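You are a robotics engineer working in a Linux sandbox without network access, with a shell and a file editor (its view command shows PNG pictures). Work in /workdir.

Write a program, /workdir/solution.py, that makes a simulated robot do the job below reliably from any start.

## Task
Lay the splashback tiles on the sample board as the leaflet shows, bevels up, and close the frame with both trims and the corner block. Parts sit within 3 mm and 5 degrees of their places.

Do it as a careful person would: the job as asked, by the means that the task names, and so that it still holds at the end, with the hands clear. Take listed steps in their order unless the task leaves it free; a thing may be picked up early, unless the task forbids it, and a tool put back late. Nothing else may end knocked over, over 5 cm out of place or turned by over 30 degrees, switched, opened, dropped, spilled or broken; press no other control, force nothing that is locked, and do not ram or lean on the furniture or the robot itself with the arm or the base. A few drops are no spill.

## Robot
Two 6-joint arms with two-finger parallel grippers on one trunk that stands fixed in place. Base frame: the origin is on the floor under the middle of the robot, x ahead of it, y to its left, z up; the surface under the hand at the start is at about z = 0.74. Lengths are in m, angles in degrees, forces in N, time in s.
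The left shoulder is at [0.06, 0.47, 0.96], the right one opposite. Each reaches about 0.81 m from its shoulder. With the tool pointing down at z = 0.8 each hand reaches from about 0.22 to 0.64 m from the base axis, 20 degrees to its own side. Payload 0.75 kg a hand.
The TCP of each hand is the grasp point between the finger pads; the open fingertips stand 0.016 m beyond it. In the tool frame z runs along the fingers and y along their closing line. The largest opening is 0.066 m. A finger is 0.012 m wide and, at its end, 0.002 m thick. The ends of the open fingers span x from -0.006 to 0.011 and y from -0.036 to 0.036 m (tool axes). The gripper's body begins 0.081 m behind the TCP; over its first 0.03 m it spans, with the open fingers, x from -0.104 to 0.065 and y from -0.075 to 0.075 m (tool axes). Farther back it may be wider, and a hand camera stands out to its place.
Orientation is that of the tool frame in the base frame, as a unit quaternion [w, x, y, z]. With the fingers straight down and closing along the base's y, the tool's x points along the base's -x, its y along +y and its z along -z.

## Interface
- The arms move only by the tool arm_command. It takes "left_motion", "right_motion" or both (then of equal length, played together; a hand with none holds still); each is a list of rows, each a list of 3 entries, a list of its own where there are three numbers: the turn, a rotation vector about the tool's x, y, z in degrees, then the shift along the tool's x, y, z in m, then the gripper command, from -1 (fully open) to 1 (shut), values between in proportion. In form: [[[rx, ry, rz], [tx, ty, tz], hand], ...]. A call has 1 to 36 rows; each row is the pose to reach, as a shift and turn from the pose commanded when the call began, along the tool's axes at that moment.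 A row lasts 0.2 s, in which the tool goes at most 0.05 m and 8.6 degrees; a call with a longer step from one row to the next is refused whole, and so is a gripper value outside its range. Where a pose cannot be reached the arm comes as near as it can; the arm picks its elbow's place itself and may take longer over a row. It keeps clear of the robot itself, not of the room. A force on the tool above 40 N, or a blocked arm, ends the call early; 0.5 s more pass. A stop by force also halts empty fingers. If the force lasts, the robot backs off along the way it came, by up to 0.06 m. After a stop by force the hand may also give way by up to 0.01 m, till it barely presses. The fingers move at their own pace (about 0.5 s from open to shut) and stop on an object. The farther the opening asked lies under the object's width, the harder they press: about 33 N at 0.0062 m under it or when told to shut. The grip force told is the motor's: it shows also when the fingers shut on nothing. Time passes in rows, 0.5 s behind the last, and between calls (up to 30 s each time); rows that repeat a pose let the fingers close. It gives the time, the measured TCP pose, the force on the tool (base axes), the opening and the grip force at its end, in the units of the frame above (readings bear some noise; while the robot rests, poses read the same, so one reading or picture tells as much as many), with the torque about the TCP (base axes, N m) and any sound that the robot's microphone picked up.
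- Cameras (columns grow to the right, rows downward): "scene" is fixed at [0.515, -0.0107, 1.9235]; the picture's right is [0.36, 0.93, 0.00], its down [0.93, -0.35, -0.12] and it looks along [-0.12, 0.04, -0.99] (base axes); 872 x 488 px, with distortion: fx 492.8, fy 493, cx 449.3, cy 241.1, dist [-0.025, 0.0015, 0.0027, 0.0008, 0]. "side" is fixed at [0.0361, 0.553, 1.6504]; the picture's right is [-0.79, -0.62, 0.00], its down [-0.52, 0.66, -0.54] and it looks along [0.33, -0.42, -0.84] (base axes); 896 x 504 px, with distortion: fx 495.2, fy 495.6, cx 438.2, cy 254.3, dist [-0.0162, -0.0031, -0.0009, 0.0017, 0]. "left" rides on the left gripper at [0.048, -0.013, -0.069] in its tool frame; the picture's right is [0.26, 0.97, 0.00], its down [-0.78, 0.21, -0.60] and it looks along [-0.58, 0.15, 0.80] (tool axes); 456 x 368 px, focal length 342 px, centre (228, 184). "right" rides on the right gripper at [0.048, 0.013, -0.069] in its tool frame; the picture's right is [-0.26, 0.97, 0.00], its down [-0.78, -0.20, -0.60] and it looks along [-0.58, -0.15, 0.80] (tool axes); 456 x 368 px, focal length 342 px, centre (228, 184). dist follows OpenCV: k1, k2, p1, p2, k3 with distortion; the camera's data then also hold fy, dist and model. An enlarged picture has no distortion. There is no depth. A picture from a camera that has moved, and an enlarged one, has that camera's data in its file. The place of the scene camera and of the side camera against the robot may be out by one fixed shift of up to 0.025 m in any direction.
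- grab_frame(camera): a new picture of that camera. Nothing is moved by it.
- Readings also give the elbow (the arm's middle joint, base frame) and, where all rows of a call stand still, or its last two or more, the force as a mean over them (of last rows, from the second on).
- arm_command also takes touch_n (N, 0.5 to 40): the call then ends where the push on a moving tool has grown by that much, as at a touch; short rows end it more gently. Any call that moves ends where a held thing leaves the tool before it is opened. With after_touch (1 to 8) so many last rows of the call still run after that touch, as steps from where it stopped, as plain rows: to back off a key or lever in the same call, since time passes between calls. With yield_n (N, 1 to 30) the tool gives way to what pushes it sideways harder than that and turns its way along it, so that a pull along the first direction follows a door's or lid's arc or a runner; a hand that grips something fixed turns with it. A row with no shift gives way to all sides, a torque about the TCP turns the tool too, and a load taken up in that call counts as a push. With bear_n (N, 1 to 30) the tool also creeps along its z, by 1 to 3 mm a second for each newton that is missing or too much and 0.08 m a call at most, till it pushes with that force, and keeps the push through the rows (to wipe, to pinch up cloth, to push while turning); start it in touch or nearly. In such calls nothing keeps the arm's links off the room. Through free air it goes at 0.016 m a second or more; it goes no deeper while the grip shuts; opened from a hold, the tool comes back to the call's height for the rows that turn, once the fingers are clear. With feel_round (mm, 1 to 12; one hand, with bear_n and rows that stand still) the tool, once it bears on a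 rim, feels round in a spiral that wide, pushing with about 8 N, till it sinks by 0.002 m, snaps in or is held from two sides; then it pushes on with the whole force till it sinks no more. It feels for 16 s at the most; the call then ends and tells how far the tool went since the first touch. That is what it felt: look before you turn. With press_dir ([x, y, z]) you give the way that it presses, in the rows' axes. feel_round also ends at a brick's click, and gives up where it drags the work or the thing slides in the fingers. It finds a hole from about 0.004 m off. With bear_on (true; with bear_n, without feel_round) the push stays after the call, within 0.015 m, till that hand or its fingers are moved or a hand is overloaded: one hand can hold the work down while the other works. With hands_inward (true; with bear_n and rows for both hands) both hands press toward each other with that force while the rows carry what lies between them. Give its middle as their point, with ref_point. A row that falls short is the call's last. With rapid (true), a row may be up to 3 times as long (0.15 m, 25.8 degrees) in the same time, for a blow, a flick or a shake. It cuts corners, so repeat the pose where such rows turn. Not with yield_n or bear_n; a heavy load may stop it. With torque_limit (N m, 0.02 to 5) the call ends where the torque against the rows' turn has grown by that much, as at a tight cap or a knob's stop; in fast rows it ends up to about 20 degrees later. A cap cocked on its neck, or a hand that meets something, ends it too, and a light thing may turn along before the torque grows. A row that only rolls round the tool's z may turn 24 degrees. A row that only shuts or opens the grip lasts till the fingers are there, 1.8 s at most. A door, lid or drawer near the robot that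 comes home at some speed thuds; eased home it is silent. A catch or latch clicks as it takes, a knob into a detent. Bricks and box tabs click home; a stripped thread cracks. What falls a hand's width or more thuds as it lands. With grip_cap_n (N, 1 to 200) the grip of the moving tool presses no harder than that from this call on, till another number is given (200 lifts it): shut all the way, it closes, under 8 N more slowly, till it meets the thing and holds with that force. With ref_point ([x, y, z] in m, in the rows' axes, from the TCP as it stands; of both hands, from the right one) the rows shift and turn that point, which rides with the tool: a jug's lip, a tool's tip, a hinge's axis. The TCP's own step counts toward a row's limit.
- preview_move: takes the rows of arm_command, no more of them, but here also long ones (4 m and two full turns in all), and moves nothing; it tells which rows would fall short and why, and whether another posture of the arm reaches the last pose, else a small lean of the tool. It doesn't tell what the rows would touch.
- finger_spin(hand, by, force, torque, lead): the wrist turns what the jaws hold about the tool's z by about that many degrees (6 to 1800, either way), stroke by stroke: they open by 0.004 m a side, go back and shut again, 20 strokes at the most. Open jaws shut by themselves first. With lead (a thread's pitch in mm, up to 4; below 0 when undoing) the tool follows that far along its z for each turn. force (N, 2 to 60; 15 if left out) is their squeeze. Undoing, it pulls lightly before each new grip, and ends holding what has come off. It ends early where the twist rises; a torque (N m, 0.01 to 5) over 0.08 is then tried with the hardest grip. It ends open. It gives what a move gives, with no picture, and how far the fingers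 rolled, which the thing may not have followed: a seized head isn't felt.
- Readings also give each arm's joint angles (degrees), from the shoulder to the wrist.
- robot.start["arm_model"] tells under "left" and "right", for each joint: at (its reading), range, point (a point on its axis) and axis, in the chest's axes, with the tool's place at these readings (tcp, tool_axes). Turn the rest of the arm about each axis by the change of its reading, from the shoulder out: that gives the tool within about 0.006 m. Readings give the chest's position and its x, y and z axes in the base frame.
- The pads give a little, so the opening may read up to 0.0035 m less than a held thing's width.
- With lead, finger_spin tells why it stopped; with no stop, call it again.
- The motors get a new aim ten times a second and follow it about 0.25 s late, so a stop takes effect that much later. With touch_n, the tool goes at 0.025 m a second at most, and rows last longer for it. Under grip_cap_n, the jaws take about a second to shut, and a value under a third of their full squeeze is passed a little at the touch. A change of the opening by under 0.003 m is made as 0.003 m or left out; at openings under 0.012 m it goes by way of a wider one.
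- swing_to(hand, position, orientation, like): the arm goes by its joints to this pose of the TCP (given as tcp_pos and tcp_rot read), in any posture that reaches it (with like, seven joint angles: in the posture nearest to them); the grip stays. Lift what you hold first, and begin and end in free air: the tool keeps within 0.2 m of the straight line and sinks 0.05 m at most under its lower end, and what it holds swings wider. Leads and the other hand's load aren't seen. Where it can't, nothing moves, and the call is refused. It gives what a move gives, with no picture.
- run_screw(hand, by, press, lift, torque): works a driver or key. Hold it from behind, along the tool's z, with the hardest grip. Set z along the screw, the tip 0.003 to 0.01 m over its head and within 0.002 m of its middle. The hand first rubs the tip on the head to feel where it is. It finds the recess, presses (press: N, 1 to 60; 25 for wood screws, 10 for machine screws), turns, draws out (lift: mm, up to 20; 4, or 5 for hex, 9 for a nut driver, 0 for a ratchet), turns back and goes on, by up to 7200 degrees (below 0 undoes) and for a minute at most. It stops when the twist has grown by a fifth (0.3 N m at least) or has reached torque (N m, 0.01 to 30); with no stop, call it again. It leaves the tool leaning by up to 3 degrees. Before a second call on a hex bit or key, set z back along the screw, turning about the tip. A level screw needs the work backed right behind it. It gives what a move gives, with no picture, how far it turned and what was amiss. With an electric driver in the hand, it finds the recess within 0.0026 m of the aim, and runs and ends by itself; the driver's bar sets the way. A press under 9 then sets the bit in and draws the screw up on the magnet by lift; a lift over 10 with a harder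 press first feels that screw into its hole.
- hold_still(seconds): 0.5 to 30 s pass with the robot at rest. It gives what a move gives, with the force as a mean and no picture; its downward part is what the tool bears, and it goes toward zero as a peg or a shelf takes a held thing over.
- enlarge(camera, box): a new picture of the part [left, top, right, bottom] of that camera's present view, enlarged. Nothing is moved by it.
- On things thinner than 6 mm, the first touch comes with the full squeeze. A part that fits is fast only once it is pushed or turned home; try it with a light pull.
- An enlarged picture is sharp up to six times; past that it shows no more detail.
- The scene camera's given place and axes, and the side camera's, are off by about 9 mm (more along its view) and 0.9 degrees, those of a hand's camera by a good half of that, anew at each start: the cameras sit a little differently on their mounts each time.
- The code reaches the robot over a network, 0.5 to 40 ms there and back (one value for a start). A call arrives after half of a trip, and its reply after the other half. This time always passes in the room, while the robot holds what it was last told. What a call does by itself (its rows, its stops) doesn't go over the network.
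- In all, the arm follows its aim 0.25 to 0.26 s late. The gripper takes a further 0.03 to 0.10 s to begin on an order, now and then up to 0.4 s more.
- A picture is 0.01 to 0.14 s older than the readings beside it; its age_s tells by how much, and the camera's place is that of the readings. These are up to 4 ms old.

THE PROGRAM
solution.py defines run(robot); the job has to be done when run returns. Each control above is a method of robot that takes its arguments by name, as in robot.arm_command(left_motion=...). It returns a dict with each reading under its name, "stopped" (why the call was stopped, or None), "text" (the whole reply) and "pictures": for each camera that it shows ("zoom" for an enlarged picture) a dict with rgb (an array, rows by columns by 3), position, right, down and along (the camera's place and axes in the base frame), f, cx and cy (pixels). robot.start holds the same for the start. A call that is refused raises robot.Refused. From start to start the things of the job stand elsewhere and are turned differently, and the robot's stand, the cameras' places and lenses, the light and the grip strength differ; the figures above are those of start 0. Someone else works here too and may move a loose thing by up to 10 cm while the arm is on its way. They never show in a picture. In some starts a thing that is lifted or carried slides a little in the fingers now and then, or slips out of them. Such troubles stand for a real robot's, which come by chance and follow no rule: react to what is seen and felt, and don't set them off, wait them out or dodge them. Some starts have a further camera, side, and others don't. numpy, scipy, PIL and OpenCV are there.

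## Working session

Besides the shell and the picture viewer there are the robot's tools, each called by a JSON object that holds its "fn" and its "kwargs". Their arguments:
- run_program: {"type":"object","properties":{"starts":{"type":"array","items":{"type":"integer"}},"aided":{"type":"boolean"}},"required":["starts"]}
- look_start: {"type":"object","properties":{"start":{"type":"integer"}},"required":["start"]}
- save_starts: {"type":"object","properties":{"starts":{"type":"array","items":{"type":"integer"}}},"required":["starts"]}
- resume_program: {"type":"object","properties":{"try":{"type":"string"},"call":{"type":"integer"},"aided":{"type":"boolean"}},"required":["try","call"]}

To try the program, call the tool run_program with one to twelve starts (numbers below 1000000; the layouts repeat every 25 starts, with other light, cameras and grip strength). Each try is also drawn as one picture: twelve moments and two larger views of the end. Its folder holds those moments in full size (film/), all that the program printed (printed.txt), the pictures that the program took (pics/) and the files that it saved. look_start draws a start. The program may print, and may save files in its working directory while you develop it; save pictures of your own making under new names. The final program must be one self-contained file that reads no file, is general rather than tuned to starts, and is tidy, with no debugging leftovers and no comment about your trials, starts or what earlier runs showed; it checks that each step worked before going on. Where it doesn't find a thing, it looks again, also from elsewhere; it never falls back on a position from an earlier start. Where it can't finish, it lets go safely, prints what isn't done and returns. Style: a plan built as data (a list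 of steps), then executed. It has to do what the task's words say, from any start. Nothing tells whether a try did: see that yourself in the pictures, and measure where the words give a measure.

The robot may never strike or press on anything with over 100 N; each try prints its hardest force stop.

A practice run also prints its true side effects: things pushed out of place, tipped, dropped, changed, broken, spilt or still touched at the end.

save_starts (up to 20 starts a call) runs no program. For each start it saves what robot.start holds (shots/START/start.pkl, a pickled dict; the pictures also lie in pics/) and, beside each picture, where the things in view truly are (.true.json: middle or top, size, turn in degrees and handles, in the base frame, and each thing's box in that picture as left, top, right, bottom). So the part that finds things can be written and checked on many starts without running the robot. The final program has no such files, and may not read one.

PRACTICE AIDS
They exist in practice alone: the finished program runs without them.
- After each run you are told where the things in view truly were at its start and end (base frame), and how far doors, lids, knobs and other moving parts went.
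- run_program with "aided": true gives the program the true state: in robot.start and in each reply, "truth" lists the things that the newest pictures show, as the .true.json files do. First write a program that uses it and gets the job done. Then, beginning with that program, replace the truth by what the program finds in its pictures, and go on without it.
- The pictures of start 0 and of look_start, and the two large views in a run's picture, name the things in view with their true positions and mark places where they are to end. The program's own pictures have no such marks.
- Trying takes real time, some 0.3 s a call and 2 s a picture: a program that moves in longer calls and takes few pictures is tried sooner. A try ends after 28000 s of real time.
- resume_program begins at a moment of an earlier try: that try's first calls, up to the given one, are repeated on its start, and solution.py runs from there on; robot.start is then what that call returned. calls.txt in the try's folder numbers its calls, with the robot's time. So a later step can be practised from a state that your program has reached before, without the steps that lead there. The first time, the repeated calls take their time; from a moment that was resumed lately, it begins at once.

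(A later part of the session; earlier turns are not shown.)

```bash
cd /workdir && cat src/e_fingers.py src/f_kin.py src/g_arm.py
```

```text
# ---------------------------------------------------------------- the fingers in their camera

TIP = np.array([3.3, 0, 15.7]) * MM
# Outline of a finger as its camera sees it, as (x, y beyond its pad, z) in the tool frame.
FINGER_OUTLINE = np.array([(16.3, 19.7, -25), (8.2, 1.7, 15.7), (8.2, 0, 15.7),
                           (-1.7, 0, 15.7), (-16.3, 4.1, -25)]) * MM
FINGER_BLADE = np.vstack([FINGER_OUTLINE, np.array([(15, 3, -25), (-16, 19, -25), (-24, 7, -48), (20, 30, -48)]) * MM])
FINGER_ROOT = np.array([(14, 1.4, -35), (-10, -2.7, -35), (-24, -2, -40), (14, 20, -35), (-24, 20, -40)]) * MM


def finger(points, sign, width):
    return (points + (0, width / 2, 0)) * (1, sign, 1)


def outline_stations(width):
    """Points along both fingers' outlines, their directions, and the side that faces outward."""
    points, along, signs = [], [], []
    for sign in (-1, 1):
        corners = finger(FINGER_OUTLINE, sign, width)
        for k, count in ((0, 14), (2, 10), (3, 14)):
            shares = np.linspace(0.12, 0.88, count)[:, None]
            points.append(corners[k] + shares * (corners[k + 1] - corners[k]))
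            along.append(np.tile(unit(corners[k + 1] - corners[k]), (count, 1)))
            signs.append(np.full(count, sign))
    return np.concatenate(points), np.concatenate(along), np.concatenate(signs)


def outline_profile(view, mount, width, steps):
    """Brightness across the fingers' outlines, from inside to outside."""
    points, along, signs = outline_stations(width)
    pixels = view.project(mount, points)
    tangent = unit(view.project(mount, points + along * MM) - pixels)
    normal = np.c_[-tangent[:, 1], tangent[:, 0]] * signs[:, None]
    track = pixels[:, None] + normal[:, None] * steps[None, :, None]
    brightness = sum(view.sample(track + t * tangent[:, None]) for t in (-1, 0, 1)).mean(-1) / 3
    return points, pixels, normal, brightness, view.shows(track).all(1)


def fit_mount(shots, nominal):
    """The camera's pose in the tool frame, from (view, opening) pairs, and the share that fits."""
    def contrast(mount):
        profiles = [outline_profile(view, mount, width, np.array([-5.0, 5.0])) for view, width in shots]
        return sum(np.clip(np.log((b[shown, 1] + 10) / (b[shown, 0] + 10)), -1, 1).sum()
                   for _, _, _, b, shown in profiles)

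    offsets = itertools.product(np.arange(-12, 13, 2) * MM, np.arange(-12, 13, 2) * MM, (-8 * MM, 0, 8 * MM))
    mount = max((shifted(nominal, nominal[:3, :3] @ offset) for offset in offsets), key=contrast)
    information = np.diag(spread(5, 5, 0.5, 0.5) ** -2.0)
    for reach in (12, 8, 4, 3, 3):
        steps = np.arange(-reach - 1, reach + 1.1, 0.25)
        matrix, pull, fits = information.copy(), -information @ difference(mount, nominal), []
        for view, width in shots:
            points, pixels, normal, brightness, shown = outline_profile(view, mount, width, steps)
            rise = cv2.GaussianBlur(brightness[:, 8:] - brightness[:, :-8], (7, 1), 1.5)
            dark = brightness[:, :1] + 15
            found = steps[4:-4][np.argmax(rise / (brightness[:, :-8] + 60), 1)]
            clear = shown & (rise.max(1) > 0.4 * dark[:, 0])
            jacobian = np.array([((view.project(nudged(mount, step), points) - pixels) * normal).sum(1) / 1e-5
                                 for step in np.eye(6) * 1e-5]).T
            weight = clear / (1 + (found / (reach / 2)) ** 2) ** 2
            matrix += jacobian.T @ (jacobian * weight[:, None])
            pull += jacobian.T @ (weight * found)
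            fits.append(clear & (np.abs(found) < 1.2))
        mount = nudged(mount, np.linalg.solve(matrix, pull))
    return mount, np.mean(fits)


def hide_fingers(view, mount, width):
    margins = np.array(list(itertools.product((-1, 1), repeat=3))) * 0.7 * MM
    for sign, points in itertools.product((-1, 1), (FINGER_BLADE, FINGER_ROOT)):
        view.hide(mount, (finger(points, sign, width)[:, None] + margins).reshape(-1, 3))


# ---------------------------------------------------------------- arm kinematics

UPPER_ARM, FOREARM, WRIST_TO_TCP = 0.30585, 0.3, 0.19973
TOOL_IN_WRIST = np.array([[0, 0, 1.0], [0, 1, 0], [-1, 0, 0]])
SHOULDERS = {"left": np.array([0.06, 0.47, 0.96]), "right": np.array([0.06, -0.47, 0.96])}


def chain(side, q):
    """Elbow, wrist and tool pose. Joints: azimuth, shoulder, elbow, roll, pitch, roll; zero is straight ahead."""
    rotation = rot_z(q[0]) @ rot_y(q[1])
    elbow = SHOULDERS[side] + rotation[:, 0] * UPPER_ARM
    rotation = rotation @ rot_y(q[2])
    wrist = elbow + rotation[:, 0] * FOREARM
    rotation = rotation @ rot_x(q[3]) @ rot_y(q[4]) @ rot_x(q[5])
    return elbow, wrist, frame(rotation @ TOOL_IN_WRIST, wrist + rotation[:, 0] * WRIST_TO_TCP)


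def forward(side, q):
    return chain(side, q)[2]


def joints_for(side, pose):
    """Elbow-up joint angles; beyond reach the elbow comes out as zero."""
    wrist = pose[:3, 3] - WRIST_TO_TCP * pose[:3, 2] - SHOULDERS[side]
    bend = np.arccos(np.clip((wrist @ wrist - UPPER_ARM ** 2 - FOREARM ** 2) / (2 * UPPER_ARM * FOREARM), -1, 1))
    lift = -np.arctan2(wrist[2], np.hypot(*wrist[:2])) \
        - np.arctan2(FOREARM * np.sin(bend), UPPER_ARM + FOREARM * np.cos(bend))
    azimuth = np.arctan2(wrist[1], wrist[0])
    m = (rot_z(azimuth) @ rot_y(lift + bend)).T @ pose[:3, :3] @ TOOL_IN_WRIST.T
    return np.array([azimuth, lift, bend, np.arctan2(m[1, 0], -m[2, 0]),
                     np.arccos(np.clip(m[0, 0], -1, 1)), np.arctan2(m[0, 1], m[0, 2])])


def camera_mount(side):
    """Where the hand's camera is said to sit in the tool frame."""
    s = 1 if side == "right" else -1
    axes = np.array([(-0.2568 * s, 0.9665, 0), (-0.7751, -0.2061 * s, -0.5973), (-0.5773, -0.1533 * s, 0.802)])
    return frame(Rotation.from_matrix(axes.T).as_matrix(), (47.8 * MM, 12.7 * MM * s, -69.65 * MM))


def friction_band(q):
    """Reading minus command of each joint: the middle of its range of rest, and half its width."""
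    upper, fore = np.cos(q[1]), np.cos(q[1] + q[2])
    hand = fore * np.cos(q[4]) - np.sin(q[1] + q[2]) * np.sin(q[4]) * np.cos(q[3])
    elbow = 4.1 * fore + 0.9 * hand
    shoulder = 6.95 * upper + elbow
    return (np.array([0, 0.137 * shoulder, 0.1 * elbow, 0, 0.4 * hand, 0]) * DEG,
            np.array([0.13, 0.1 * shoulder, 0.35, 0.14, 0.25, 0.2]) * DEG)


# ---------------------------------------------------------------- one arm

OPEN = 66 * MM
JOINT_ZERO = np.array([0, 78.77, 11.23, 0, 0, 0]) * DEG
JOINT_LOW = np.array([-125, -105, 23, -120, 15, -170]) * DEG
JOINT_HIGH = np.array([125, -9.4, 155, 120, 122, 170]) * DEG
JOINT_LEVER = np.array([0.6, 0.55, 0.35, 0.2, 0.2, 0.1])
JOINT_STIFFNESS = np.array([70, 270, 260, 38, 38, 20])
JOINT_SIGN = {"left": np.array([-1, 1, 1, -1, 1, -1]), "right": np.ones(6)}
# What may part the true tool from the read one: joint zeros, the base, the fingers, and a local rest.
LOCAL_SPREAD = spread(0.7, 0.5, 0.15, 0.15)
ERROR_SPREAD = np.r_[np.array([1.5, 0.8, 0.8, 2.2, 2.2, 2.2]) * DEG, np.array([25, 25, 4]) * MM,
                     0.3 * DEG, 0.3 * DEG, spread(1, 1.5, 0.3, 0.3), LOCAL_SPREAD]


def between(start, end, share):
    return nudged(start, difference(end, start) * share)


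class Arm:
    """Keeps track of an arm's command, friction and errors; poses are true ones, in the room."""

    def __init__(self, robot, side):
        self.robot, self.side = robot, side
        self.mount = camera_mount(side)
        self.errors, self.doubt = np.zeros(len(ERROR_SPREAD)), np.diag(ERROR_SPREAD ** 2)
        self.edges = np.zeros((2, 6))
        self.sense = np.zeros(6)
        self.opening = OPEN
        self.busy, self.calibrated = True, False
        self.load = self.grip = self.source = None
        self.read(robot.start)
        self.aim = self.q - friction_band(self.q)[0]
        self.looked_at = self.q

    def read(self, reply):
        side = self.side
        q = np.radians(reply[f"{side}_joint angles"])[[0, 1, 3, 4, 5, 6]] * JOINT_SIGN[side] - JOINT_ZERO
        miss = reply[f"{side}_tcp_pos"] - forward(side, q)[:3, 3]
        self.q = q + np.linalg.pinv(rates(lambda v: forward(side, v), q)[:3]) @ miss
        self.width, self.stopped = reply[f"{side}_gripper_width"], reply.get("stopped")
        self.force = reply[f"{side}_contact_force"]

    def tool_at(self, q, errors=None):
        e = self.errors if errors is None else errors
        base = frame(turn([e[9], e[10], 0]), SHOULDERS[self.side] + e[6:9])
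        tool = shifted(forward(self.side, q + e[:6]), -SHOULDERS[self.side]) @ nudged(np.eye(4), e[11:17])
        return nudged(base @ tool, e[17:])

    def joints_at(self, pose):
        e = self.errors
        base = frame(turn([e[9], e[10], 0]), SHOULDERS[self.side] + e[6:9])
        tool = inverse(base) @ nudged(pose, -e[17:]) @ inverse(nudged(np.eye(4), e[11:17]))
        return joints_for(self.side, shifted(tool, SHOULDERS[self.side])) - e[:6]

    @property
    def tool(self):
        return self.tool_at(self.q)

    def expected_camera(self, view):
        """The pose of the hand's camera for this view, its covariance, and its rates over the errors."""
        q = self.q + np.linalg.pinv(rates(lambda v: forward(self.side, v), self.q), 0.02) @ difference(
            view.given @ inverse(camera_mount(self.side)), forward(self.side, self.q))
        kept = np.r_[np.ones(17), np.full(6, np.exp(-np.linalg.norm(q - self.looked_at) / (40 * DEG)))]
        self.errors, self.looked_at = self.errors * kept, q
        self.doubt = self.doubt * np.outer(kept, kept) + np.diag((1 - kept ** 2) * ERROR_SPREAD ** 2)
        change = rates(lambda e: self.tool_at(q, e) @ self.mount, self.errors)
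        covariance = change @ self.doubt @ change.T + np.diag(spread(0.15, 0.15, 0.04, 0.04) ** 2)
        return self.tool_at(q) @ self.mount, covariance, change

    def learn(self, expected, found):
        """Takes in where a fit, begun from expected_camera, has found the camera."""
        camera, covariance, change = expected
        gain = self.doubt @ change.T @ np.linalg.inv(covariance)
        self.errors = self.errors + gain @ difference(found.camera, camera)
        self.doubt = self.doubt - gain @ (covariance - found.covariance) @ gain.T

    def lag(self, q, sense):
        middle, half = friction_band(q)
        return middle - sense * half + np.where(sense > 0, self.edges[0], self.edges[1]) * np.abs(sense)

    def send(self, aims, opening=None):
        """Plays joint commands as rows, splitting any that is too long."""
        self.opening = self.opening if opening is None else opening
        grip = float(np.clip(1 - 2 * self.opening / OPEN, -1, 1))
        steps = []
        for last, aim in zip([self.aim] + list(aims), aims):
            step = difference(forward(self.side, aim), forward(self.side, last))
            count = int(max(np.linalg.norm(step[:3]) / 0.045, np.linalg.norm(step[3:]) / (7.8 * DEG))) + 1
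            steps += [last + (aim - last) * (k + 1) / count for k in range(count)]
        for first in range(0, len(steps), 36):
            origin = inverse(forward(self.side, self.aim))
            moves = [origin @ forward(self.side, aim) for aim in steps[first:first + 36]]
            rows = [[np.degrees(turn_vector(m[:3, :3])).tolist(), m[:3, 3].tolist(), grip] for m in moves]
            self.read(self.robot.arm_command(**{f"{self.side}_motion": rows}))
            self.aim = steps[first:first + 36][-1]
            if self.stopped:
                self.aim, self.sense = self.q - friction_band(self.q)[0], np.zeros(6)
                raise Trouble(f"the {self.side} arm was stopped: {self.stopped}")

    def set_fingers(self, opening):
        self.send([self.aim] * 2, opening)

    def follow(self, path, opening=None, free=True):
        """Runs along a path of joint angles, with each command set beyond its joint's friction."""
        path, start = np.clip(path, JOINT_LOW - DEG, JOINT_HIGH + 0.6 * DEG), self.q
        idle = np.abs(path - start).max(0) * JOINT_LEVER < 0.25 * MM
        aims, anchor = [], start
        for q in path:
            moved = np.abs(q - anchor) > 0.02 * DEG
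            self.sense = np.where(moved, np.sign(q - anchor), self.sense) * ~idle
            anchor = np.where(moved, q, anchor)
            aims.append(q - self.lag(q, self.sense))
        self.send(aims, opening)
        if free:
            moved = (self.q - start) * self.sense > 0.3 * DEG
            surprise = np.clip(self.q - path[-1], -0.6 * DEG, 0.6 * DEG) * moved * 0.3
            self.edges += surprise * np.array([self.sense > 0, self.sense < 0])

    def line(self, start, end, speed):
        """Joint angles along a straight line, easing into its end."""
        step = difference(end, start)
        length = max(np.linalg.norm(step[:3]), np.linalg.norm(step[3:]) * 0.15)
        shares = 1 - (1 - np.linspace(0, 1, int(length / (speed * 0.2)) + 3)[1:]) ** 1.5
        return [self.joints_at(between(start, end, share)) for share in shares]

    def loaded(self, q, force):
        """Where the soft joints have to be sent for the fingertips to exert this force at q."""
        return q + force @ rates(lambda v: forward(self.side, v) @ frame(None, TIP), q)[:3] / JOINT_STIFFNESS

    def glide(self, pose, speed=0.06, **options):
        self.follow(self.line(self.tool, pose, speed), **options)

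    def nudge(self, steps):
        """Adds these joint steps to the present commands, one row for each."""
        aims = [self.aim]
        for step in steps:
            sense = np.where(np.abs(step) * JOINT_LEVER > 0.1 * MM, np.sign(step), self.sense)
            aims.append(aims[-1] + step + (sense - self.sense) * friction_band(self.q)[1] * 0.6)
            self.sense = sense
        self.send(aims[1:])

    def settle(self, miss, tolerance, tries):
        """Shrinks miss(tool pose) without the shoulder and the elbow, whose jerks are too long for that."""
        for _ in range(tries):
            left = miss(self.tool)
            if np.abs(left).max() < tolerance:
                break
            ease = np.array([0.6 * (np.abs(left).max() > 1.6 * MM), 0, 0, 1, 1, 1])
            rate = np.array([miss(self.tool_at(self.q + step)) - left for step in np.diag(ease) * 1e-4]).T / 1e-4
            self.nudge([-ease * np.linalg.solve(rate.T @ rate + 0.04 ** 2 * np.eye(6), rate.T @ left)])

    def rock(self, force, spin):
        """Exerts this force and turns the hand by this angle, one way and then the other."""
        swing = (self.loaded(self.q, force) - self.q) * (1, 0, 0, 1, 1, 1) + np.eye(6)[5] * spin
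        self.nudge(np.outer(np.diff(np.sin(np.linspace(0, 2 * np.pi, 17))), swing))

    def dip(self, q, depth):
        """The joint step by which the shoulder alone lowers the tool by this depth."""
        return np.eye(6)[1] * depth / np.linalg.norm((forward(self.side, q)[:3, 3] - SHOULDERS[self.side])[:2])

    def descend(self, pose):
        """Goes down to the pose; tells by how much the tool stays above it."""
        self.glide(pose)
        for _ in range(2):
            if (self.tool - pose)[2, 3] > 1.2 * MM and self.force[2] < 11:
                self.nudge([self.dip(self.q, (self.tool - pose)[2, 3] - 0.5 * MM)])
        return (self.tool - pose)[2, 3]

    def swing(self, q):
        """Goes by the robot's own planning, after which the commanded pose is known exactly."""
        pose = forward(self.side, q)
        x, y, z, w = Rotation.from_matrix(pose[:3, :3]).as_quat()
        self.read(self.robot.swing_to(hand=self.side, position=pose[:3, 3].tolist(), orientation=[w, x, y, z]))
        self.aim, self.sense = q, np.zeros(6)
```

```bash
cd /workdir && cat src/h_plan.py
```

```text
# ---------------------------------------------------------------- the hand's shape and reach

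DOWN = np.diag([-1.0, 1.0, -1.0])
FINGER_SHELL = np.array([(x, y, 15.7 - back) for back in (0, 2.5, 5, 8, 12, 17, 23, 30, 40)
                         for x in np.linspace(-2.2 - 0.36 * back, 8.7 + 0.2 * back, 5)
                         for y in (0, 1.9 + 0.44 * back)] + lattice((-32, 32, 4), (0, 26, 2), (-48, -48, 1))) * MM
BODY = [np.array(part) * MM for part in (
    lattice((-32, 32, 3), (-77, 77, 9), (-104, -74, 2)), lattice((33, 69, 4), (-30, 30, 5), (-92, -59, 2)),
    [(x, y, z) for x, z in ((-70, -83), (-106, -83), (-124, -108), (-90, -130), (-30, -100)) for y in (-24, 0, 24)],
    lattice((-45, 45, 3), (-35, 35, 2), (-200, -110, 4)))]
PLATE_FRONT, PLATE_TOP = 0.186, 0.845
JOINT_EASE = np.array([10, 2, 6, 25, 10, 20]) * DEG


def hand_points(width):
    return np.vstack([finger(FINGER_SHELL, -1, width), finger(FINGER_SHELL, 1, width), *BODY])


def crowding(gap):
    """What a narrow gap costs."""
    return (max(3.5 * MM - gap, 0) / (1.5 * MM)) ** 2 if gap > 1.0 * MM else np.inf


def plate_gap(arm, q, points):
    """How far these points of the tool stay from the plate on which the arms stand."""
    points = apply(forward(arm.side, q), points)
    return np.maximum(points[:, 0] - PLATE_FRONT, points[:, 2] - PLATE_TOP).min()


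def strain(arm, pose):
    """What a pose costs the arm: more near its limits, and endless beyond them."""
    q = arm.joints_at(pose)
    room = np.minimum(q - JOINT_LOW, JOINT_HIGH - q)
    if room.min() <= 0:
        return np.inf
    return 0.6 * np.exp(-room / JOINT_EASE).sum() + 0.05 * q[3] ** 2 + 0.02 * q[5] ** 2 \
        + crowding(plate_gap(arm, q, HAND) / 3 + MM)


def grip_styles(shape):
    """(cost, tool pose in the thing's frame) of the ways to take it across its width."""
    length = shape.size[0]
    height = 6.5 * MM if shape.holes else 1.6 * MM
    offsets = (0, -0.15, 0.15, -0.3, 0.3) if shape.size[1] < 0.1 * length else (0, -0.13, 0.13)
    tilts = np.array([0, 12, 22, 30, 37, 43, -12, -22, -30, -35]) * DEG
    rolls = np.array([0, -6, 6] if shape.holes else [0]) * DEG
    styles = []
    for tilt, roll, offset in itertools.product(tilts, rolls, offsets):
        rotation = rot_x(roll) @ rot_y(-tilt) @ DOWN
        tip = np.array([offset * length, 0, height + 5.5 * MM * abs(np.sin(tilt))])
        cost = 1.3 * tilt ** 2 + 0.2 * (tilt < 0) + 25 * abs(roll) + 15 * offset ** 2 + 10 * abs(offset) * length
        styles.append((cost, frame(rotation, tip - rotation @ TIP)))
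    return styles


def squared(grip):
    """The grip as the pads make it: the thing midway between them, its width along their closing line."""
    held = inverse(grip)
    along, across = unit(held[:3, 0] * (1, 0, 1)), np.array([0, np.sign(held[1, 1]), 0])
    return inverse(frame(np.c_[along, across, np.cross(along, across)], held[:3, 3] * (1, 0, 1)))


def leanings():
    """Tool orientations, leaning to all sides and spun all round."""
    leans = [np.eye(3)] + [turn(heading(side * DEG) * tilt * DEG)
                           for tilt in (15, 25, 33, 40, 46) for side in range(0, 360, 15)]
    return np.array([lean @ rot_z(spin * DEG) @ DOWN for lean in leans for spin in range(0, 360, 30)])


LEANINGS = leanings()
HAND = hand_points(OPEN)
SHUT_FINGERS = hand_points(0.0)[:2 * len(FINGER_SHELL)]
GRASP_ROOM, RELEASE_ROOM = 11 * MM, 7 * MM
PIN_RELEASE = 3.5 * MM
PUSH_HEIGHT, PUSH_RUN_UP = 2.2 * MM, 4 * MM
DRAG_LENGTH, DRAG_LAG = 75 * MM, 5 * MM
# (cost, spin, lean, distance back, distance inward) of the places to look from, the cheapest first.
LOOKOUTS = sorted((abs(spin) / 20 + abs(lean) / 12 + 20 * back + 10 * abs(pull), spin * DEG, lean * DEG, back, pull)
                  for spin in (0, -25, 25, -50, 50, -90, 90) for lean in (0, 12, -12, 24)
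                  for back in (0, 0.025, 0.05, 0.09) for pull in np.arange(-0.06, 0.13, 0.02))
# Pairs of joint steps by which a route may leave its start and come to its goal: raised, or drawn in.
DETOURS = sorted(itertools.product(np.array([(0, 0, 0, 0, 0, 0), (0, -10, 0, 0, 10, 0), (0, -22, 0, 0, 22, 0),
                                             (0, -12, 18, 0, -4, 0), (0, -25, 37, 0, -8, 0),
                                             (0, -40, 60, 0, -12, 0)]) * DEG, repeat=2),
                 key=lambda pair: np.abs(pair).sum())


def fingertip(rotation, direction):
    """From the TCP to where the shut fingers first meet a tile's side, at the height of their lowest corner."""
    points = SHUT_FINGERS @ rotation.T
    lowest = points[:, 2].min()
    points = points[points[:, 2] < lowest + TILE_HEIGHT - BEVEL[1] - PUSH_HEIGHT + 0.5 * MM]
    lead = points @ direction
    point = points[lead > lead.max() - 0.6 * MM].mean(0)
    return np.r_[(point + direction * (lead.max() - point @ direction))[:2], lowest]


# ---------------------------------------------------------------- planning

@dataclass
class Carry:
    """The pose is the part's present one, turned within its symmetry so that the grip fits it."""
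    cost: float
    arm: Arm
    part: Thing
    pose: np.ndarray
    grip: np.ndarray
    spots: list


@dataclass
class Stroke:
    """A move of the shut fingertips, from the tool pose start by shift."""
    cost: float
    arm: Arm
    start: np.ndarray
    shift: np.ndarray


@dataclass
class Spot:
    """A pose in which a part may be let go; a pinned one is let go a little above it."""
    cost: float
    pose: np.ndarray
    pinned: bool = False


def cheapest(options):
    best = min(options, key=lambda option: option.cost, default=None)
    return best if best and best.cost < np.inf else None


class Planner:
    """Chooses grips, spots and strokes that the arms can reach and that touch nothing else."""

    def __init__(self, room, arms):
        self.room, self.arms = room, arms

    def change(self, arm):
        return 0.5 * any(other.busy for other in self.arms if other is not arm)

    def hold(self, arm, part, grip, spots, taking=False):
        """(cost, spot, the part's pose there) of the best spot at which to have the part in this grip."""
        points = hand_points(part.shape.size[1] + (GRASP_ROOM if taking else RELEASE_ROOM))
        best = (np.inf, None, None)
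        for spot in spots:
            for turned in part.shape.turns if spot.cost < best[0] else ():
                pose = spot.pose @ turned
                tool = shifted(pose @ grip, UP * PIN_RELEASE * spot.pinned)
                cost = spot.cost + strain(arm, tool) + 0.1 * (part is arm.load) * (1 - pose[:3, 0] @ part.pose[:3, 0])
                if cost < best[0]:
                    cost += crowding(self.room.clearance(apply(tool, points), self.room.support(pose[:3, 3]), part))
                if cost < best[0]:
                    best = (cost, spot, pose)
        return best

    def holds(self, part, spots, taking=False):
        """The same for each arm and style of grip that is possible at all."""
        found = {(arm, k): self.hold(arm, part, grip if taking else squared(grip), spots, taking)
                 for arm in self.arms for k, (_, grip) in enumerate(grip_styles(part.shape))}
        return {key: hold for key, hold in found.items() if hold[0] < np.inf}

    def join(self, part, takes, puts, spots):
        styles = grip_styles(part.shape)
        return cheapest(Carry(takes[arm, k][0] + puts[arm, k][0] + styles[k][0] + self.change(arm), arm, part,
                              takes[arm, k][2], styles[k][1], spots)
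                        for arm, k in takes if (arm, k) in puts)

    def carry(self, parts, spots):
        """The best way to bring one of the parts to one of the spots, if need be by way of a free place."""
        puts = self.holds(parts[0], spots)
        takes = {part: self.holds(part, [Spot(0, part.pose)], True) for part in parts}
        direct = cheapest(filter(None, (self.join(part, takes[part], puts, spots) for part in parts)))
        if direct or not puts or not any(takes.values()):
            return direct
        relays = []
        for spot in self.free_spots(parts[0]):
            midway = self.holds(parts[0], [spot], True)
            onward = self.join(parts[0], midway, puts, spots)
            for part in parts if onward else ():
                relay = self.join(part, takes[part], midway, [spot])
                if relay:
                    relay.cost += onward.cost
                    relays.append(relay)
            if len(relays) >= 12 * len(parts):
                break
        return cheapest(relays)

    def gap(self, part, pose):
        return self.room.clearance(apply(pose, part.shape.sole), self.room.support(pose[:3, 3]), part)

    def free_spots(self, part):
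        """Free places on the table or the slab, those between the arms first."""
        places = itertools.product(np.arange(0.25, 0.6, 0.025), np.arange(-0.3, 0.31, 0.03))
        for x, y in sorted(places, key=lambda place: np.hypot(place[0] - 0.3, 1.5 * place[1])):
            level = self.room.support(np.array([x, y, 0]))
            for yaw in np.arange(0, part.shape.period, 30 * DEG):
                pose = flat(x, y, level, yaw)
                corners = apply(pose, part.shape.corners)
                if corners[:, 0].min() > self.room.front and all(self.room.support(c) == level for c in corners) \
                        and self.gap(part, pose) > 8 * MM:
                    yield Spot(0, pose)

    def sweep(self, part, start, end):
        """The least gap beside a part that slides from start to end."""
        count = int(np.linalg.norm(end[:3, 3] - start[:3, 3]) / (8 * MM)) + 3
        return min(self.gap(part, between(start, end, share)) for share in np.linspace(0, 1, count)[1:])

    def staging(self, part, goal):
        """Spots short of a tile's goal, where the fingers may find room and from which it can be pushed home."""
        offsets = [(-back, side) for back in (8, 10, 12, 14, 17, 21, 27, 35, 45, 60, 75, 90, 105)
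                   for side in (0, -2, -3.5, 2)]
        offsets += [(-back, way * side) for side in (8, 10, 12, 14, 17, 21) for way in (-1, 1) for back in (2, 3)]
        spots = []
        for offset in np.array(offsets) * MM:
            pose, lane = (shifted(goal, self.room.board.pose[:3, :2] @ shift)
                          for shift in (offset, np.where(np.abs(offset) < 5 * MM, offset, np.sign(offset) * 5 * MM)))
            cost = np.abs(offset).max() / 0.03 + np.abs(offset).min() / 0.02 + crowding(self.gap(part, pose))
            if cost < np.inf and self.room.support(pose[:3, 3]) > TABLE_Z:
                cost += max(1 - self.sweep(part, pose, lane) / (2 * MM), 0) ** 2
            if cost < 8 and self.room.support(pose[:3, 3]) > TABLE_Z:
                spots.append(Spot(cost, pose))
        return sorted(spots, key=lambda spot: spot.cost)

    def stroke(self, part, costs, contacts, offset, shift):
        """The best stroke from one of the (cost, point) contacts; costs rate LEANINGS, offset places the TCP."""
        level, points, options = self.room.support(part.place), hand_points(0.0), []
        for arm, (extra, point) in itertools.product(self.arms, contacts):
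            wrists = [p - LEANINGS @ (TIP + UP * WRIST_TO_TCP) - SHOULDERS[arm.side] for p in (point, point + shift)]
            for k in np.flatnonzero(np.linalg.norm(wrists, axis=2).max(0) < UPPER_ARM + FOREARM + 0.02):
                options.append((costs[k] + extra + self.change(arm), k, arm, point))
        best = Stroke(np.inf, None, None, None)
        for cost, k, arm, point in sorted(options, key=lambda option: option[0]):
            if cost >= best.cost:
                break
            start = frame(LEANINGS[k], point - offset(LEANINGS[k]))
            end = shifted(start, shift)
            cost += max(strain(arm, pose) for pose in (start, end))
            if cost < best.cost:
                cost += crowding(min(self.room.clearance(apply(pose, points), level, part) for pose in (start, end)))
            if cost < best.cost:
                best = Stroke(cost, arm, start, shift)
        return cheapest([best])

    def push(self, tile, goal, extra):
        """(stroke, direction, expected pose) of the next push on a tile's side that brings it nearer its goal."""
        error = (goal[:3, 3] - tile.place) * (1, 1, 0)
        twist = wrap(yaw_of(goal) - yaw_of(tile.pose), tile.shape.period)
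        if abs(twist) > 20 * DEG or not self.room.rests(tile) or self.room.support(tile.place) == TABLE_Z:
            return None
        half = np.array(tile.shape.size[:2]) / 2
        faces = [(heading(yaw_of(tile.pose) + k * np.pi / 2), *np.roll(half, k)) for k in range(4)]
        for ahead, depth, width in sorted(faces, key=lambda face: -error @ face[0] - abs(twist) * face[2] / 2):
            aside, left = np.cross(UP, ahead), error @ ahead
            if left + abs(twist) * width < 0.6 * MM or left < -0.5 * MM or left < 0.15 * abs(error @ aside):
                continue
            along = max(left, 0.3 * MM) if left < 25 * MM else min(left - 12 * MM, 35 * MM)
            moves = [np.clip(error @ aside + lane, -0.4 * along, 0.4 * along)
                     for lane in ((0,) if left < 25 * MM else (0, -3 * MM, 3 * MM))]
            ends = [nudged(tile.pose, np.r_[ahead * along + aside * across, 0, 0, twist]) for across in moves]
            gaps = [min(self.sweep(tile, tile.pose, end), 2.5 * MM) for end in ends]
            across, end = moves[np.argmax(gaps)], ends[np.argmax(gaps)]
            if max(gaps) < -3 * MM and along > 6 * MM:
                continue
            gyration = depth ** 2 + width ** 2
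            ideal = np.clip(-(gyration * twist + depth * across) / along, 9 * MM - width, width - 9 * MM)
            shift = ahead * (along - ideal * twist + PUSH_RUN_UP + extra) + aside * (across - depth * twist)
            face = tile.place - ahead * (depth + PUSH_RUN_UP) + UP * PUSH_HEIGHT
            contacts = [(abs(slide) * (along / gyration / (2 * DEG) + 20), face + aside * (ideal + slide))
                        for slide in np.arange(-28, 29, 7) * MM if abs(ideal + slide) < width - 4 * MM]
            costs = 1 - LEANINGS[:, 2, 2] ** 2 + 0.6 * np.abs(LEANINGS[:, :, 0] @ ahead) \
                + 3 * np.maximum(0.35 - LEANINGS[:, :, 2] @ ahead, 0)
            stroke = self.stroke(tile, costs, contacts, lambda rotation: fingertip(rotation, ahead), shift)
            if stroke:
                return stroke, ahead, end
        return None

    def press(self, part, contacts, shift):
        """A stroke that bears on the part's top at one of the (cost, distance along it) contacts.

        It draws the part from a little behind its middle, so that a trim does not roll over.
        """
        def lowest(rotation):
            points = SHUT_FINGERS @ rotation.T
            return points[points[:, 2] < points[:, 2].min() + 0.6 * MM].mean(0)

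        costs = 1.5 * (1 - LEANINGS[:, 2, 2] ** 2) + np.abs(LEANINGS[:, 2, 0])
        contacts = [(cost, apply(part.pose, (along, 0, part.shape.size[2])) - unit(shift) * 5 * MM)
                    for cost, along in contacts]
        return self.stroke(part, costs, contacts, lowest, shift)

    def drag(self, part, spots):
        """The next stroke that draws a part which cannot be taken toward a place where it can."""
        puts, styles = self.holds(part, spots), grip_styles(part.shape)
        if not puts or self.holds(part, [Spot(0, part.pose)], True) and self.room.support(part.place) > TABLE_Z:
            return None
        reach, now = max(part.shape.size[0] / 2 - 10 * MM, 0), self.gap(part, part.pose)
        contacts = [(0.3 * abs(share), share * reach) for share in (0, -0.5, 0.5, -1, 1)]
        front = min(self.room.front, apply(part.pose, part.shape.corners)[:, 0].min())
        best = Stroke(np.inf, None, None, None)
        for length, angle in itertools.product((0.025, 0.05, 0.08, 0.12, 0.17, 0.25), np.arange(0, 360, 30) * DEG):
            end, cost = shifted(part.pose, heading(angle) * length), length / 0.03
            if cost < best.cost and apply(end, part.shape.corners)[:, 0].min() > front:
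                cost += 2 * np.exp((min(now, 0) - self.sweep(part, part.pose, end)) / (3 * MM))
                takes = self.holds(part, [Spot(0, end)], True) if cost < min(best.cost, 30) else {}
                cost += min((take[0] + styles[k][0] + min(puts.get((arm, k), [np.inf])[0], 5)
                             for (arm, k), take in takes.items()), default=np.inf)
                stroke = cost < best.cost and self.press(part, contacts, heading(angle) * min(length + DRAG_LAG, DRAG_LENGTH))
                if stroke and cost + stroke.cost < best.cost:
                    best = Stroke(cost + stroke.cost, stroke.arm, stroke.start, stroke.shift)
        return cheapest([best])

    def lookout(self, arm, rotation, point, distance=0.075):
        """A tool pose, turned about like this, from which the hand's camera shows the point; None if there is none."""
        best = Spot(np.inf, None)
        inward = unit((SHOULDERS[arm.side] - point) * (1, 1, 0))
        for cost, spin, lean, back, pull in LOOKOUTS:
            if cost >= best.cost:
                break
            turned = turn(np.cross(UP, inward) * lean) @ rot_z(spin) @ rotation
            pose = frame(turned, point - turned @ (-0.012 - 0.2 * back, 0, distance + back) + inward * pull)
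            pose = shifted(pose, UP * max(self.room.ceiling - apply(pose, HAND)[:, 2].min(), 0))
            x, y, depth = apply(inverse(pose @ arm.mount), point)
            cost += 8 * (max(-y / depth - 0.25, 0) + max(abs(x) / depth - 0.3, 0))
            if cost < best.cost and strain(arm, pose) < 4 and self.room.headroom(apply(pose, HAND)) > 0:
                best = Spot(cost, pose)
        return best.pose

    def route(self, arm, start, goal, points):
        """Joint angles from start to goal that keep these points of the tool clear of everything."""
        def gap(q):
            return min(self.room.headroom(apply(arm.tool_at(q), points)), plate_gap(arm, q, points))

        wanted, best = min(gap(start), gap(goal), 20 * MM) - 2 * MM, (-np.inf, None)
        for out, back in DETOURS:
            knots = np.array([start, *np.clip([start + out, goal + back], JOINT_LOW, JOINT_HIGH), goal])
            times = np.r_[0, np.cumsum(np.abs(np.diff(knots, axis=0) * (1.6, 1.6, 1.3, 1, 1, 1)).max(1) + 1e-6)]
            shares = np.linspace(0, 1, int(times[-1] / (5.5 * DEG)) + 4)[1:]
            shares = (shares + (1 - np.cos(shares * np.pi)) / 2) / 2
            path = np.array([np.interp(shares * times[-1], times, column) for column in knots.T]).T
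            for q in path[:-1]:
                tool = arm.tool_at(q)
                lift = self.room.ceiling - apply(tool, points)[:, 2].min()
                q[1] -= max(lift, 0) / np.linalg.norm((tool[:3, 3] - SHOULDERS[arm.side])[:2])
            best = max(best, (min(map(gap, path)), list(path)), key=lambda pair: pair[0])
            if best[0] >= wanted:
                break
        return best[1]
```

```bash
cd /workdir && cat src/i_hands.py
```

```text
# ---------------------------------------------------------------- what the hands do

NEARBY = spread(0.8, 0.01, 0.01, 0.8)
HELD = np.array([6 * MM, 0.3 * MM, 3 * MM, 0.3 * DEG, 4 * DEG, 0.15 * DEG])
# Spin against the arm's heading, and tilt, of the views by which an arm learns its errors.
CALIBRATION = np.array([(0, 10), (70, 6), (140, -22), (-30, 25), (-85, 12)]) * DEG
PRESS_FORCE, FLOOR_FRICTION = 10.0, 0.5
HOVER, PIN_ENTRY, PIN_ENTERED, PIN_APPROACH = 15.5 * MM, 12.8 * MM, 10.3 * MM, 6.5 * MM
# How far below its release a load is sent on its pins, with the force along it and the turn that rock it there.
ROCKING = np.array([(0, 3, 0), (1.5, 0, 1.5), (3, 4, 0), (4, 0, 2)]) * (MM, 1, DEG)
PIN_SEARCH = np.array([(0, 0), (0, 0), (1, 0), (-1, 0), (0, 1.2), (0, -1.2), (2, 0), (-2, 0)]) * MM


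def park_joints(side):
    sign = np.sign(SHOULDERS[side][1])
    return joints_for(side, frame(rot_z(-sign * 90 * DEG) @ DOWN, (0.08, 0.2 * sign, 1.02)))


def level_miss(pose, goal, points):
    """How far, seen from above, these points lie from where the goal would have them."""
    return (apply(pose, points) - apply(goal, points))[:, :2].ravel()


class Hands:
    """Moves one arm at a time while the other waits out of the scene camera's view."""

    def __init__(self, robot, room):
        self.robot, self.room = robot, room
        self.arms = [Arm(robot, side) for side in SHOULDERS]
        self.planner = Planner(room, self.arms)

    def outline(self, arm, opening=None):
        """Points of the hand and its load, in the tool frame."""
        points = hand_points(arm.width if opening is None else opening)
        return points if arm.load is None else np.vstack([points, apply(inverse(arm.grip), arm.load.shape.corners)])

    def hoisted(self, pose, points):
        return shifted(pose, UP * max(self.room.ceiling - apply(pose, points)[:, 2].min(), 0))

    def travel(self, arm, pose, opening=None):
        """Rises clear of all things and goes to the pose, or to above it where it lies lower."""
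        for other in self.arms:
            if other is not arm:
                self.park(other)
        arm.busy, points = True, np.vstack([self.outline(arm), self.outline(arm, opening)])
        start = self.hoisted(arm.tool, points)
        rise = arm.line(arm.tool, start, 0.08) if start[2, 3] > arm.tool[2, 3] + 6 * MM else []
        if rise and opening not in (None, arm.opening):
            arm.follow(rise)
            rise = []
        goal = arm.joints_at(self.hoisted(pose, points))
        arm.follow(rise + self.planner.route(arm, arm.joints_at(start), goal, points), opening)
        if arm.load:
            arm.load.pose = arm.tool @ inverse(arm.grip)
        if np.abs((arm.q - np.clip(goal, JOINT_LOW, JOINT_HIGH)) * JOINT_LEVER).max() > 0.03:
            raise Trouble(f"the {arm.side} arm does not get where it is sent")

    def withdraw(self, arm):
        """Rises clear of all things, and makes sure of the commanded pose."""
        points = self.outline(arm)
        arm.glide(self.hoisted(arm.tool, points))
        arm.swing(arm.aim)

    def park(self, arm):
        if arm.busy:
            if arm.calibrated:
                self.travel(arm, arm.tool_at(park_joints(arm.side)), OPEN)
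            arm.swing(park_joints(arm.side))
            arm.busy = False

    def picture(self, arm):
        return View(self.robot.grab_frame(camera=arm.side)["pictures"][arm.side])

    def glance(self, arm):
        """A view past the fingers, and where the camera is expected to be for it."""
        view = self.picture(arm)
        hide_fingers(view, arm.mount, arm.width)
        expected = arm.expected_camera(view)
        self.room.mask(view, expected[0])
        return view, expected

    def look(self, arm, part=None, guesses=(), rough=False):
        """Corrects the arm's errors from its camera, and finds the part from the best (pose, doubt) guess."""
        view, expected = self.glance(arm)
        camera, covariance, _ = expected
        start = align_roughly(view, camera, self.room.things) if rough else camera
        self.room.mask(view, start)
        results, carried = [], part is not None and part is arm.load
        for pose, doubt in guesses or [(None, None)]:
            others = [Thing(t.kind, t.pose) for t in self.room.things if t is not part]
            twins = [Thing(part.kind, pose)] if part else []
            doubts = {**dict.fromkeys(others[1:], NEARBY), **dict.fromkeys(twins, doubt)}
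            found = fit([view], camera, covariance, others + twins, doubts,
                        (20, 12, 8, 4, 2, 2) if rough else (14, 8, 4, 2, 2), start, carried)
            present = [thing for thing in others if not found.refutes(thing)]
            if found.share(*present, *twins) > 0.6 and all(
                    found.confirms(twin, 6 if carried else 10)
                    and twin.place[2] > self.room.support(twin.place) - 1.5 * MM for twin in twins):
                merit = sum(found.matched[twin].sum() for twin in twins) * (0.85 if doubt is ASKEW else 1)
                results.append((merit, found, twins))
                if found.share(*twins) > 0.85:
                    break
        if not results:
            return False
        _, found, twins = max(results, key=lambda result: result[0])
        arm.learn(expected, found)
        if part:
            part.pose = arm.tool @ arm.mount @ inverse(found.camera) @ twins[0].pose if carried else twins[0].pose
        return True

    def inspect(self, arm, part, rotation):
        """Finds a part from close by: lying flat if the picture allows it, else askew."""
        lookout = self.planner.lookout(arm, rotation, part.place)
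        if lookout is None:
            raise Trouble(f"there is no place from which to look at the {part.kind}")
        self.travel(arm, lookout, OPEN)
        level = flat(*part.place[:2], self.room.support(part.place), yaw_of(part.pose))
        guesses = [(pose, LYING) for pose in near_misses(level, part.shape)]
        guesses.insert(len(guesses) if self.room.rests(part) else 0, (part.pose, ASKEW))
        if not self.look(arm, part, guesses):
            raise Trouble(f"the {part.kind} is not where it should be")

    def scout(self):
        """Goes over the table with the hands' cameras, for parts that the scene camera has not found."""
        for y, x in itertools.product(np.arange(-0.6, 0.61, 0.2), (0.3, 0.48, 0.66)):
            sight = np.array([x, y, TABLE_Z])
            arm = min(self.arms, key=lambda arm: np.linalg.norm(sight - SHOULDERS[arm.side]))
            pose = self.planner.lookout(arm, rot_z(np.arctan2(*(sight - SHOULDERS[arm.side])[1::-1])) @ DOWN, sight, 0.17)
            if pose is not None and self.room.missing(*STOCK):
                self.travel(arm, pose, OPEN)
                self.look(arm)
                view, (camera, *_) = self.glance(arm)
                self.room.search([view], camera)

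    def calibrate(self, arm):
        """Finds the camera's place on the hand, then the arm's errors from views of known things."""
        shoulder, board = SHOULDERS[arm.side], self.room.board.pose
        corner = apply(board, np.clip(apply(inverse(board), shoulder), (-0.17, -0.27, 0), (-0.03, -0.03, 0)))
        sights = sorted((p.place for p in self.room.parts), key=lambda p: np.linalg.norm(p - (corner + shoulder) / 2))
        fitting = learnt = 0
        for (spin, tilt), sight in zip(itertools.cycle(CALIBRATION), [corner] * 2 + sights[:2] + [corner] + sights):
            rotation = rot_z(np.arctan2(*(sight - shoulder)[1::-1]) + spin) @ rot_y(-tilt) @ DOWN
            lookout = self.planner.lookout(arm, rotation, sight, 0.12 if learnt else 0.2)
            if lookout is None:
                continue
            self.travel(arm, lookout, OPEN)
            if fitting < 0.7:
                shots = []
                for opening in (OPEN / 2, OPEN):
                    arm.set_fingers(opening)
                    shots.append((self.picture(arm), arm.width))
                arm.mount, fitting = fit_mount(shots, camera_mount(arm.side))
            learnt += fitting >= 0.7 and self.look(arm, rough=True)
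            if learnt == len(CALIBRATION):
                arm.calibrated = True
                return
        raise Trouble(f"the {arm.side} arm cannot be calibrated")

    def check_load(self, arm):
        if not -5 * MM < arm.width - arm.load.shape.size[1] < 2 * MM:
            raise Trouble(f"the {arm.load.kind} is not held")

    def take(self, arm, part, grip):
        width, tool = part.shape.size[1], part.pose @ grip
        self.travel(arm, tool, width + GRASP_ROOM)
        view, (camera, covariance, _) = self.glance(arm)
        if fit([view], camera, covariance, self.room.things, {}).refutes(part):
            raise Trouble(f"the {part.kind} has gone from under the hand")
        arm.settle(lambda pose: level_miss(pose, tool, [TIP]), 2.5 * MM, 2)
        if arm.descend(tool) > 3 * MM:
            raise Trouble(f"the fingers do not get down round the {part.kind}")
        arm.set_fingers(width - 9 * MM)
        miss = (part.place - (arm.tool @ inverse(grip))[:3, 3]) @ arm.tool[:3, :3]
        arm.load, arm.grip, arm.source = part, squared(grip @ frame(None, -miss)), part.pose
        self.check_load(arm)

    def look_at_load(self, arm, closely=False):
        """Finds how the load lies in the fingers; only the scene camera tells how far along a trim is held."""
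        part, grip = arm.load, squared(arm.grip)
        trim = len(part.shape.holes) > 1
        self.check_load(arm)
        slips = [flat(slide * MM, 0, 0) for slide in ((0,) if trim else (0, -6, 6, -12, 12))]
        slips += [frame(rot_y(angle * DEG)) for angle in (-10, 10)]
        doubt = HELD * (1, 1, 1, 1, min(part.shape.size[0] / 0.05, 1), 1)
        if not self.look(arm, part, [(arm.tool @ inverse(grip) @ slip, doubt) for slip in slips]):
            raise Trouble(f"the {part.kind} does not lie well in the fingers")
        if trim:
            part.pose = part.pose @ flat((inverse(part.pose) @ arm.tool - grip)[0] @ np.r_[TIP, 1], 0, 0)
            if closely:
                self.room.refine(part)
        arm.grip = inverse(part.pose) @ arm.tool

    def choose(self, arm, spots):
        """The best of the spots for the load as it is held, and the load's pose there."""
        _, spot, pose = self.planner.hold(arm, arm.load, arm.grip, spots)
        if spot is None:
            raise Trouble(f"the {arm.load.kind} cannot be set down as it is held")
        return spot, pose

    def lower(self, arm, height):
        """Brings the load straight down until its middle would be at this height."""
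        arm.glide(shifted(arm.tool, UP * (height - (arm.tool @ inverse(arm.grip))[2, 3])), 0.03, free=False)
        arm.load.pose = arm.tool @ inverse(arm.grip)

    def release(self, arm):
        part, arm.load = arm.load, None
        arm.set_fingers(part.shape.size[1] + RELEASE_ROOM)
        part.pose = flat(*part.place[:2], self.room.support(part.place), yaw_of(part.pose))

    def set_down(self, arm, pose):
        """Lowers the load on to a level place; tells whether it has met nothing on the way."""
        corners = arm.load.shape.corners
        arm.glide(shifted(pose, UP * HOVER) @ arm.grip)
        arm.settle(lambda tool: level_miss(tool @ inverse(arm.grip), pose, corners), 1.0 * MM, 5)
        self.lower(arm, pose[2, 3] - 2 * MM)
        return apply(arm.load.pose, corners)[:, 2].max() - pose[2, 3] < 4.5 * MM

    def thread(self, arm, pose):
        """Lowers the load over its pins; tells whether they have entered.

        The shoulder alone brings it to them: its arc is known beforehand, however the joint jerks.
        """
        def arrival(tool):
            q = arm.joints_at(tool)
            return arm.tool_at(q + arm.dip(q, (tool @ inverse(arm.grip) - entry)[2, 3])) @ inverse(arm.grip)

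        def height():
            return (arm.tool @ inverse(arm.grip) - pose)[2, 3]

        part, entry = arm.load, shifted(pose, UP * PIN_ENTRY)
        holes, q = [(x, 0, 0) for x in part.shape.holes], arm.joints_at(entry @ arm.grip)
        arm.glide(arm.tool_at(q - arm.dip(q, PIN_APPROACH)))
        self.look_at_load(arm, closely=True)
        arm.settle(lambda tool: level_miss(arrival(tool), entry, holes), 0.8 * MM, 5)
        q, start = arm.q, height()
        for depth in start - np.array([6, 3]) * MM:
            if height() > PIN_ENTERED:
                arm.follow(np.linspace(arm.q, q + arm.dip(q, depth), 6)[1:], free=False)
        if height() > PIN_ENTERED:
            return False
        for depth, force, spin in ROCKING:
            arm.glide(shifted(pose, UP * (PIN_RELEASE - depth)) @ arm.grip, 0.03, free=False)
            if height() < PIN_RELEASE + 1.2 * MM:
                break
            arm.rock(pose[:3, 0] * force, spin)
        arm.glide(arm.tool, free=False)
        self.look_at_load(arm)
        return (np.abs(apply(part.pose, holes) - apply(pose, holes)) < np.array([3.5, 3.5, 8]) * MM).all()

    def put(self, arm, spots):
        """Brings the load to one of the spots, and lets go only once it is down."""
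        part = arm.load
        spot, pose = self.choose(arm, spots)
        for offset in PIN_SEARCH if spot.pinned else PIN_SEARCH[:2]:
            self.travel(arm, pose @ arm.grip)
            self.look_at_load(arm)
            spot, pose = self.choose(arm, spots)
            if np.abs(level_miss(part.pose, pose, [(-0.1, 0, 0), (0.1, 0, 0)])).max() > 0.02:
                self.travel(arm, pose @ arm.grip)
                self.look_at_load(arm)
            if (self.thread if spot.pinned else self.set_down)(arm, pose @ flat(*offset, 0)):
                return self.release(arm)
        raise Trouble(f"the {part.kind} does not go down")

    def put_aside(self, arm):
        """Sets the load down without a look at it: on a free place, or else where it was taken."""
        part = arm.load
        if part and arm.width < arm.opening + 2 * MM:
            self.room.parts.remove(part)
            arm.load = None
        elif part:
            _, spot, pose = self.planner.hold(arm, part, arm.grip, list(itertools.islice(self.planner.free_spots(part), 60)))
            pose = pose if spot else arm.source
            self.travel(arm, pose @ arm.grip)
            self.lower(arm, pose[2, 3])
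            self.release(arm)

    def carry(self, plan):
        arm, part, planned = plan.arm, plan.part, plan.pose
        part.pose = planned
        self.inspect(arm, part, (part.pose @ plan.grip)[:3, :3])
        if np.abs(level_miss(part.pose, planned, part.shape.corners)).max() < 4 * MM:
            self.take(arm, part, plan.grip)
            self.put(arm, plan.spots)

    def poise(self, arm, start):
        """Brings the shut fingertips over the start of a stroke, after a look from there."""
        self.travel(arm, start, OPEN)
        self.look(arm)
        arm.set_fingers(0.0)
        arm.settle(lambda pose: level_miss(pose, start, [TIP]), 2 * MM, 2)

    def push(self, tile, stroke, ahead, expected):
        """Pushes a tile by its side, stopping short at first because the joints move in jerks."""
        arm, start, end = stroke.arm, stroke.start, shifted(stroke.start, stroke.shift)
        self.poise(arm, start)
        if arm.descend(start) > 3.5 * MM:
            raise Trouble(f"the fingers do not get down beside the {tile.kind}")
        arm.glide(shifted(end, -ahead * 0.8 * MM), 0.025, free=False)
        arm.settle(lambda pose: np.maximum(apply(end, [TIP]) @ ahead - apply(pose, TIP) @ ahead, 0), 0.35 * MM, 3)
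        arm.glide(shifted(arm.tool, UP * 0.03 - ahead * 3 * MM), 0.08)
        tile.pose = expected

    def bear_on(self, stroke):
        """Presses the shut fingertips on a part's top and draws them along, if the stroke has a shift."""
        arm, start = stroke.arm, shifted(stroke.start, -UP * 1.5 * MM)
        self.poise(arm, start)
        arm.glide(shifted(start, UP * 4 * MM))
        down = -UP * PRESS_FORCE
        along = down + unit(stroke.shift) * PRESS_FORCE * FLOOR_FRICTION
        path = arm.line(start, shifted(start, stroke.shift), 0.035)
        arm.follow([arm.loaded(arm.joints_at(start), force) for force in (down / 3, down * 2 / 3, down, down, along)]
                   + [arm.loaded(q, along) for q in path], free=False)
        height = (arm.tool - stroke.start)[2, 3]
        arm.follow([arm.loaded(arm.q, force) for force in (down, down / 2)]
                   + arm.line(arm.tool, shifted(arm.tool, UP * 0.03), 0.05))
        return height
```

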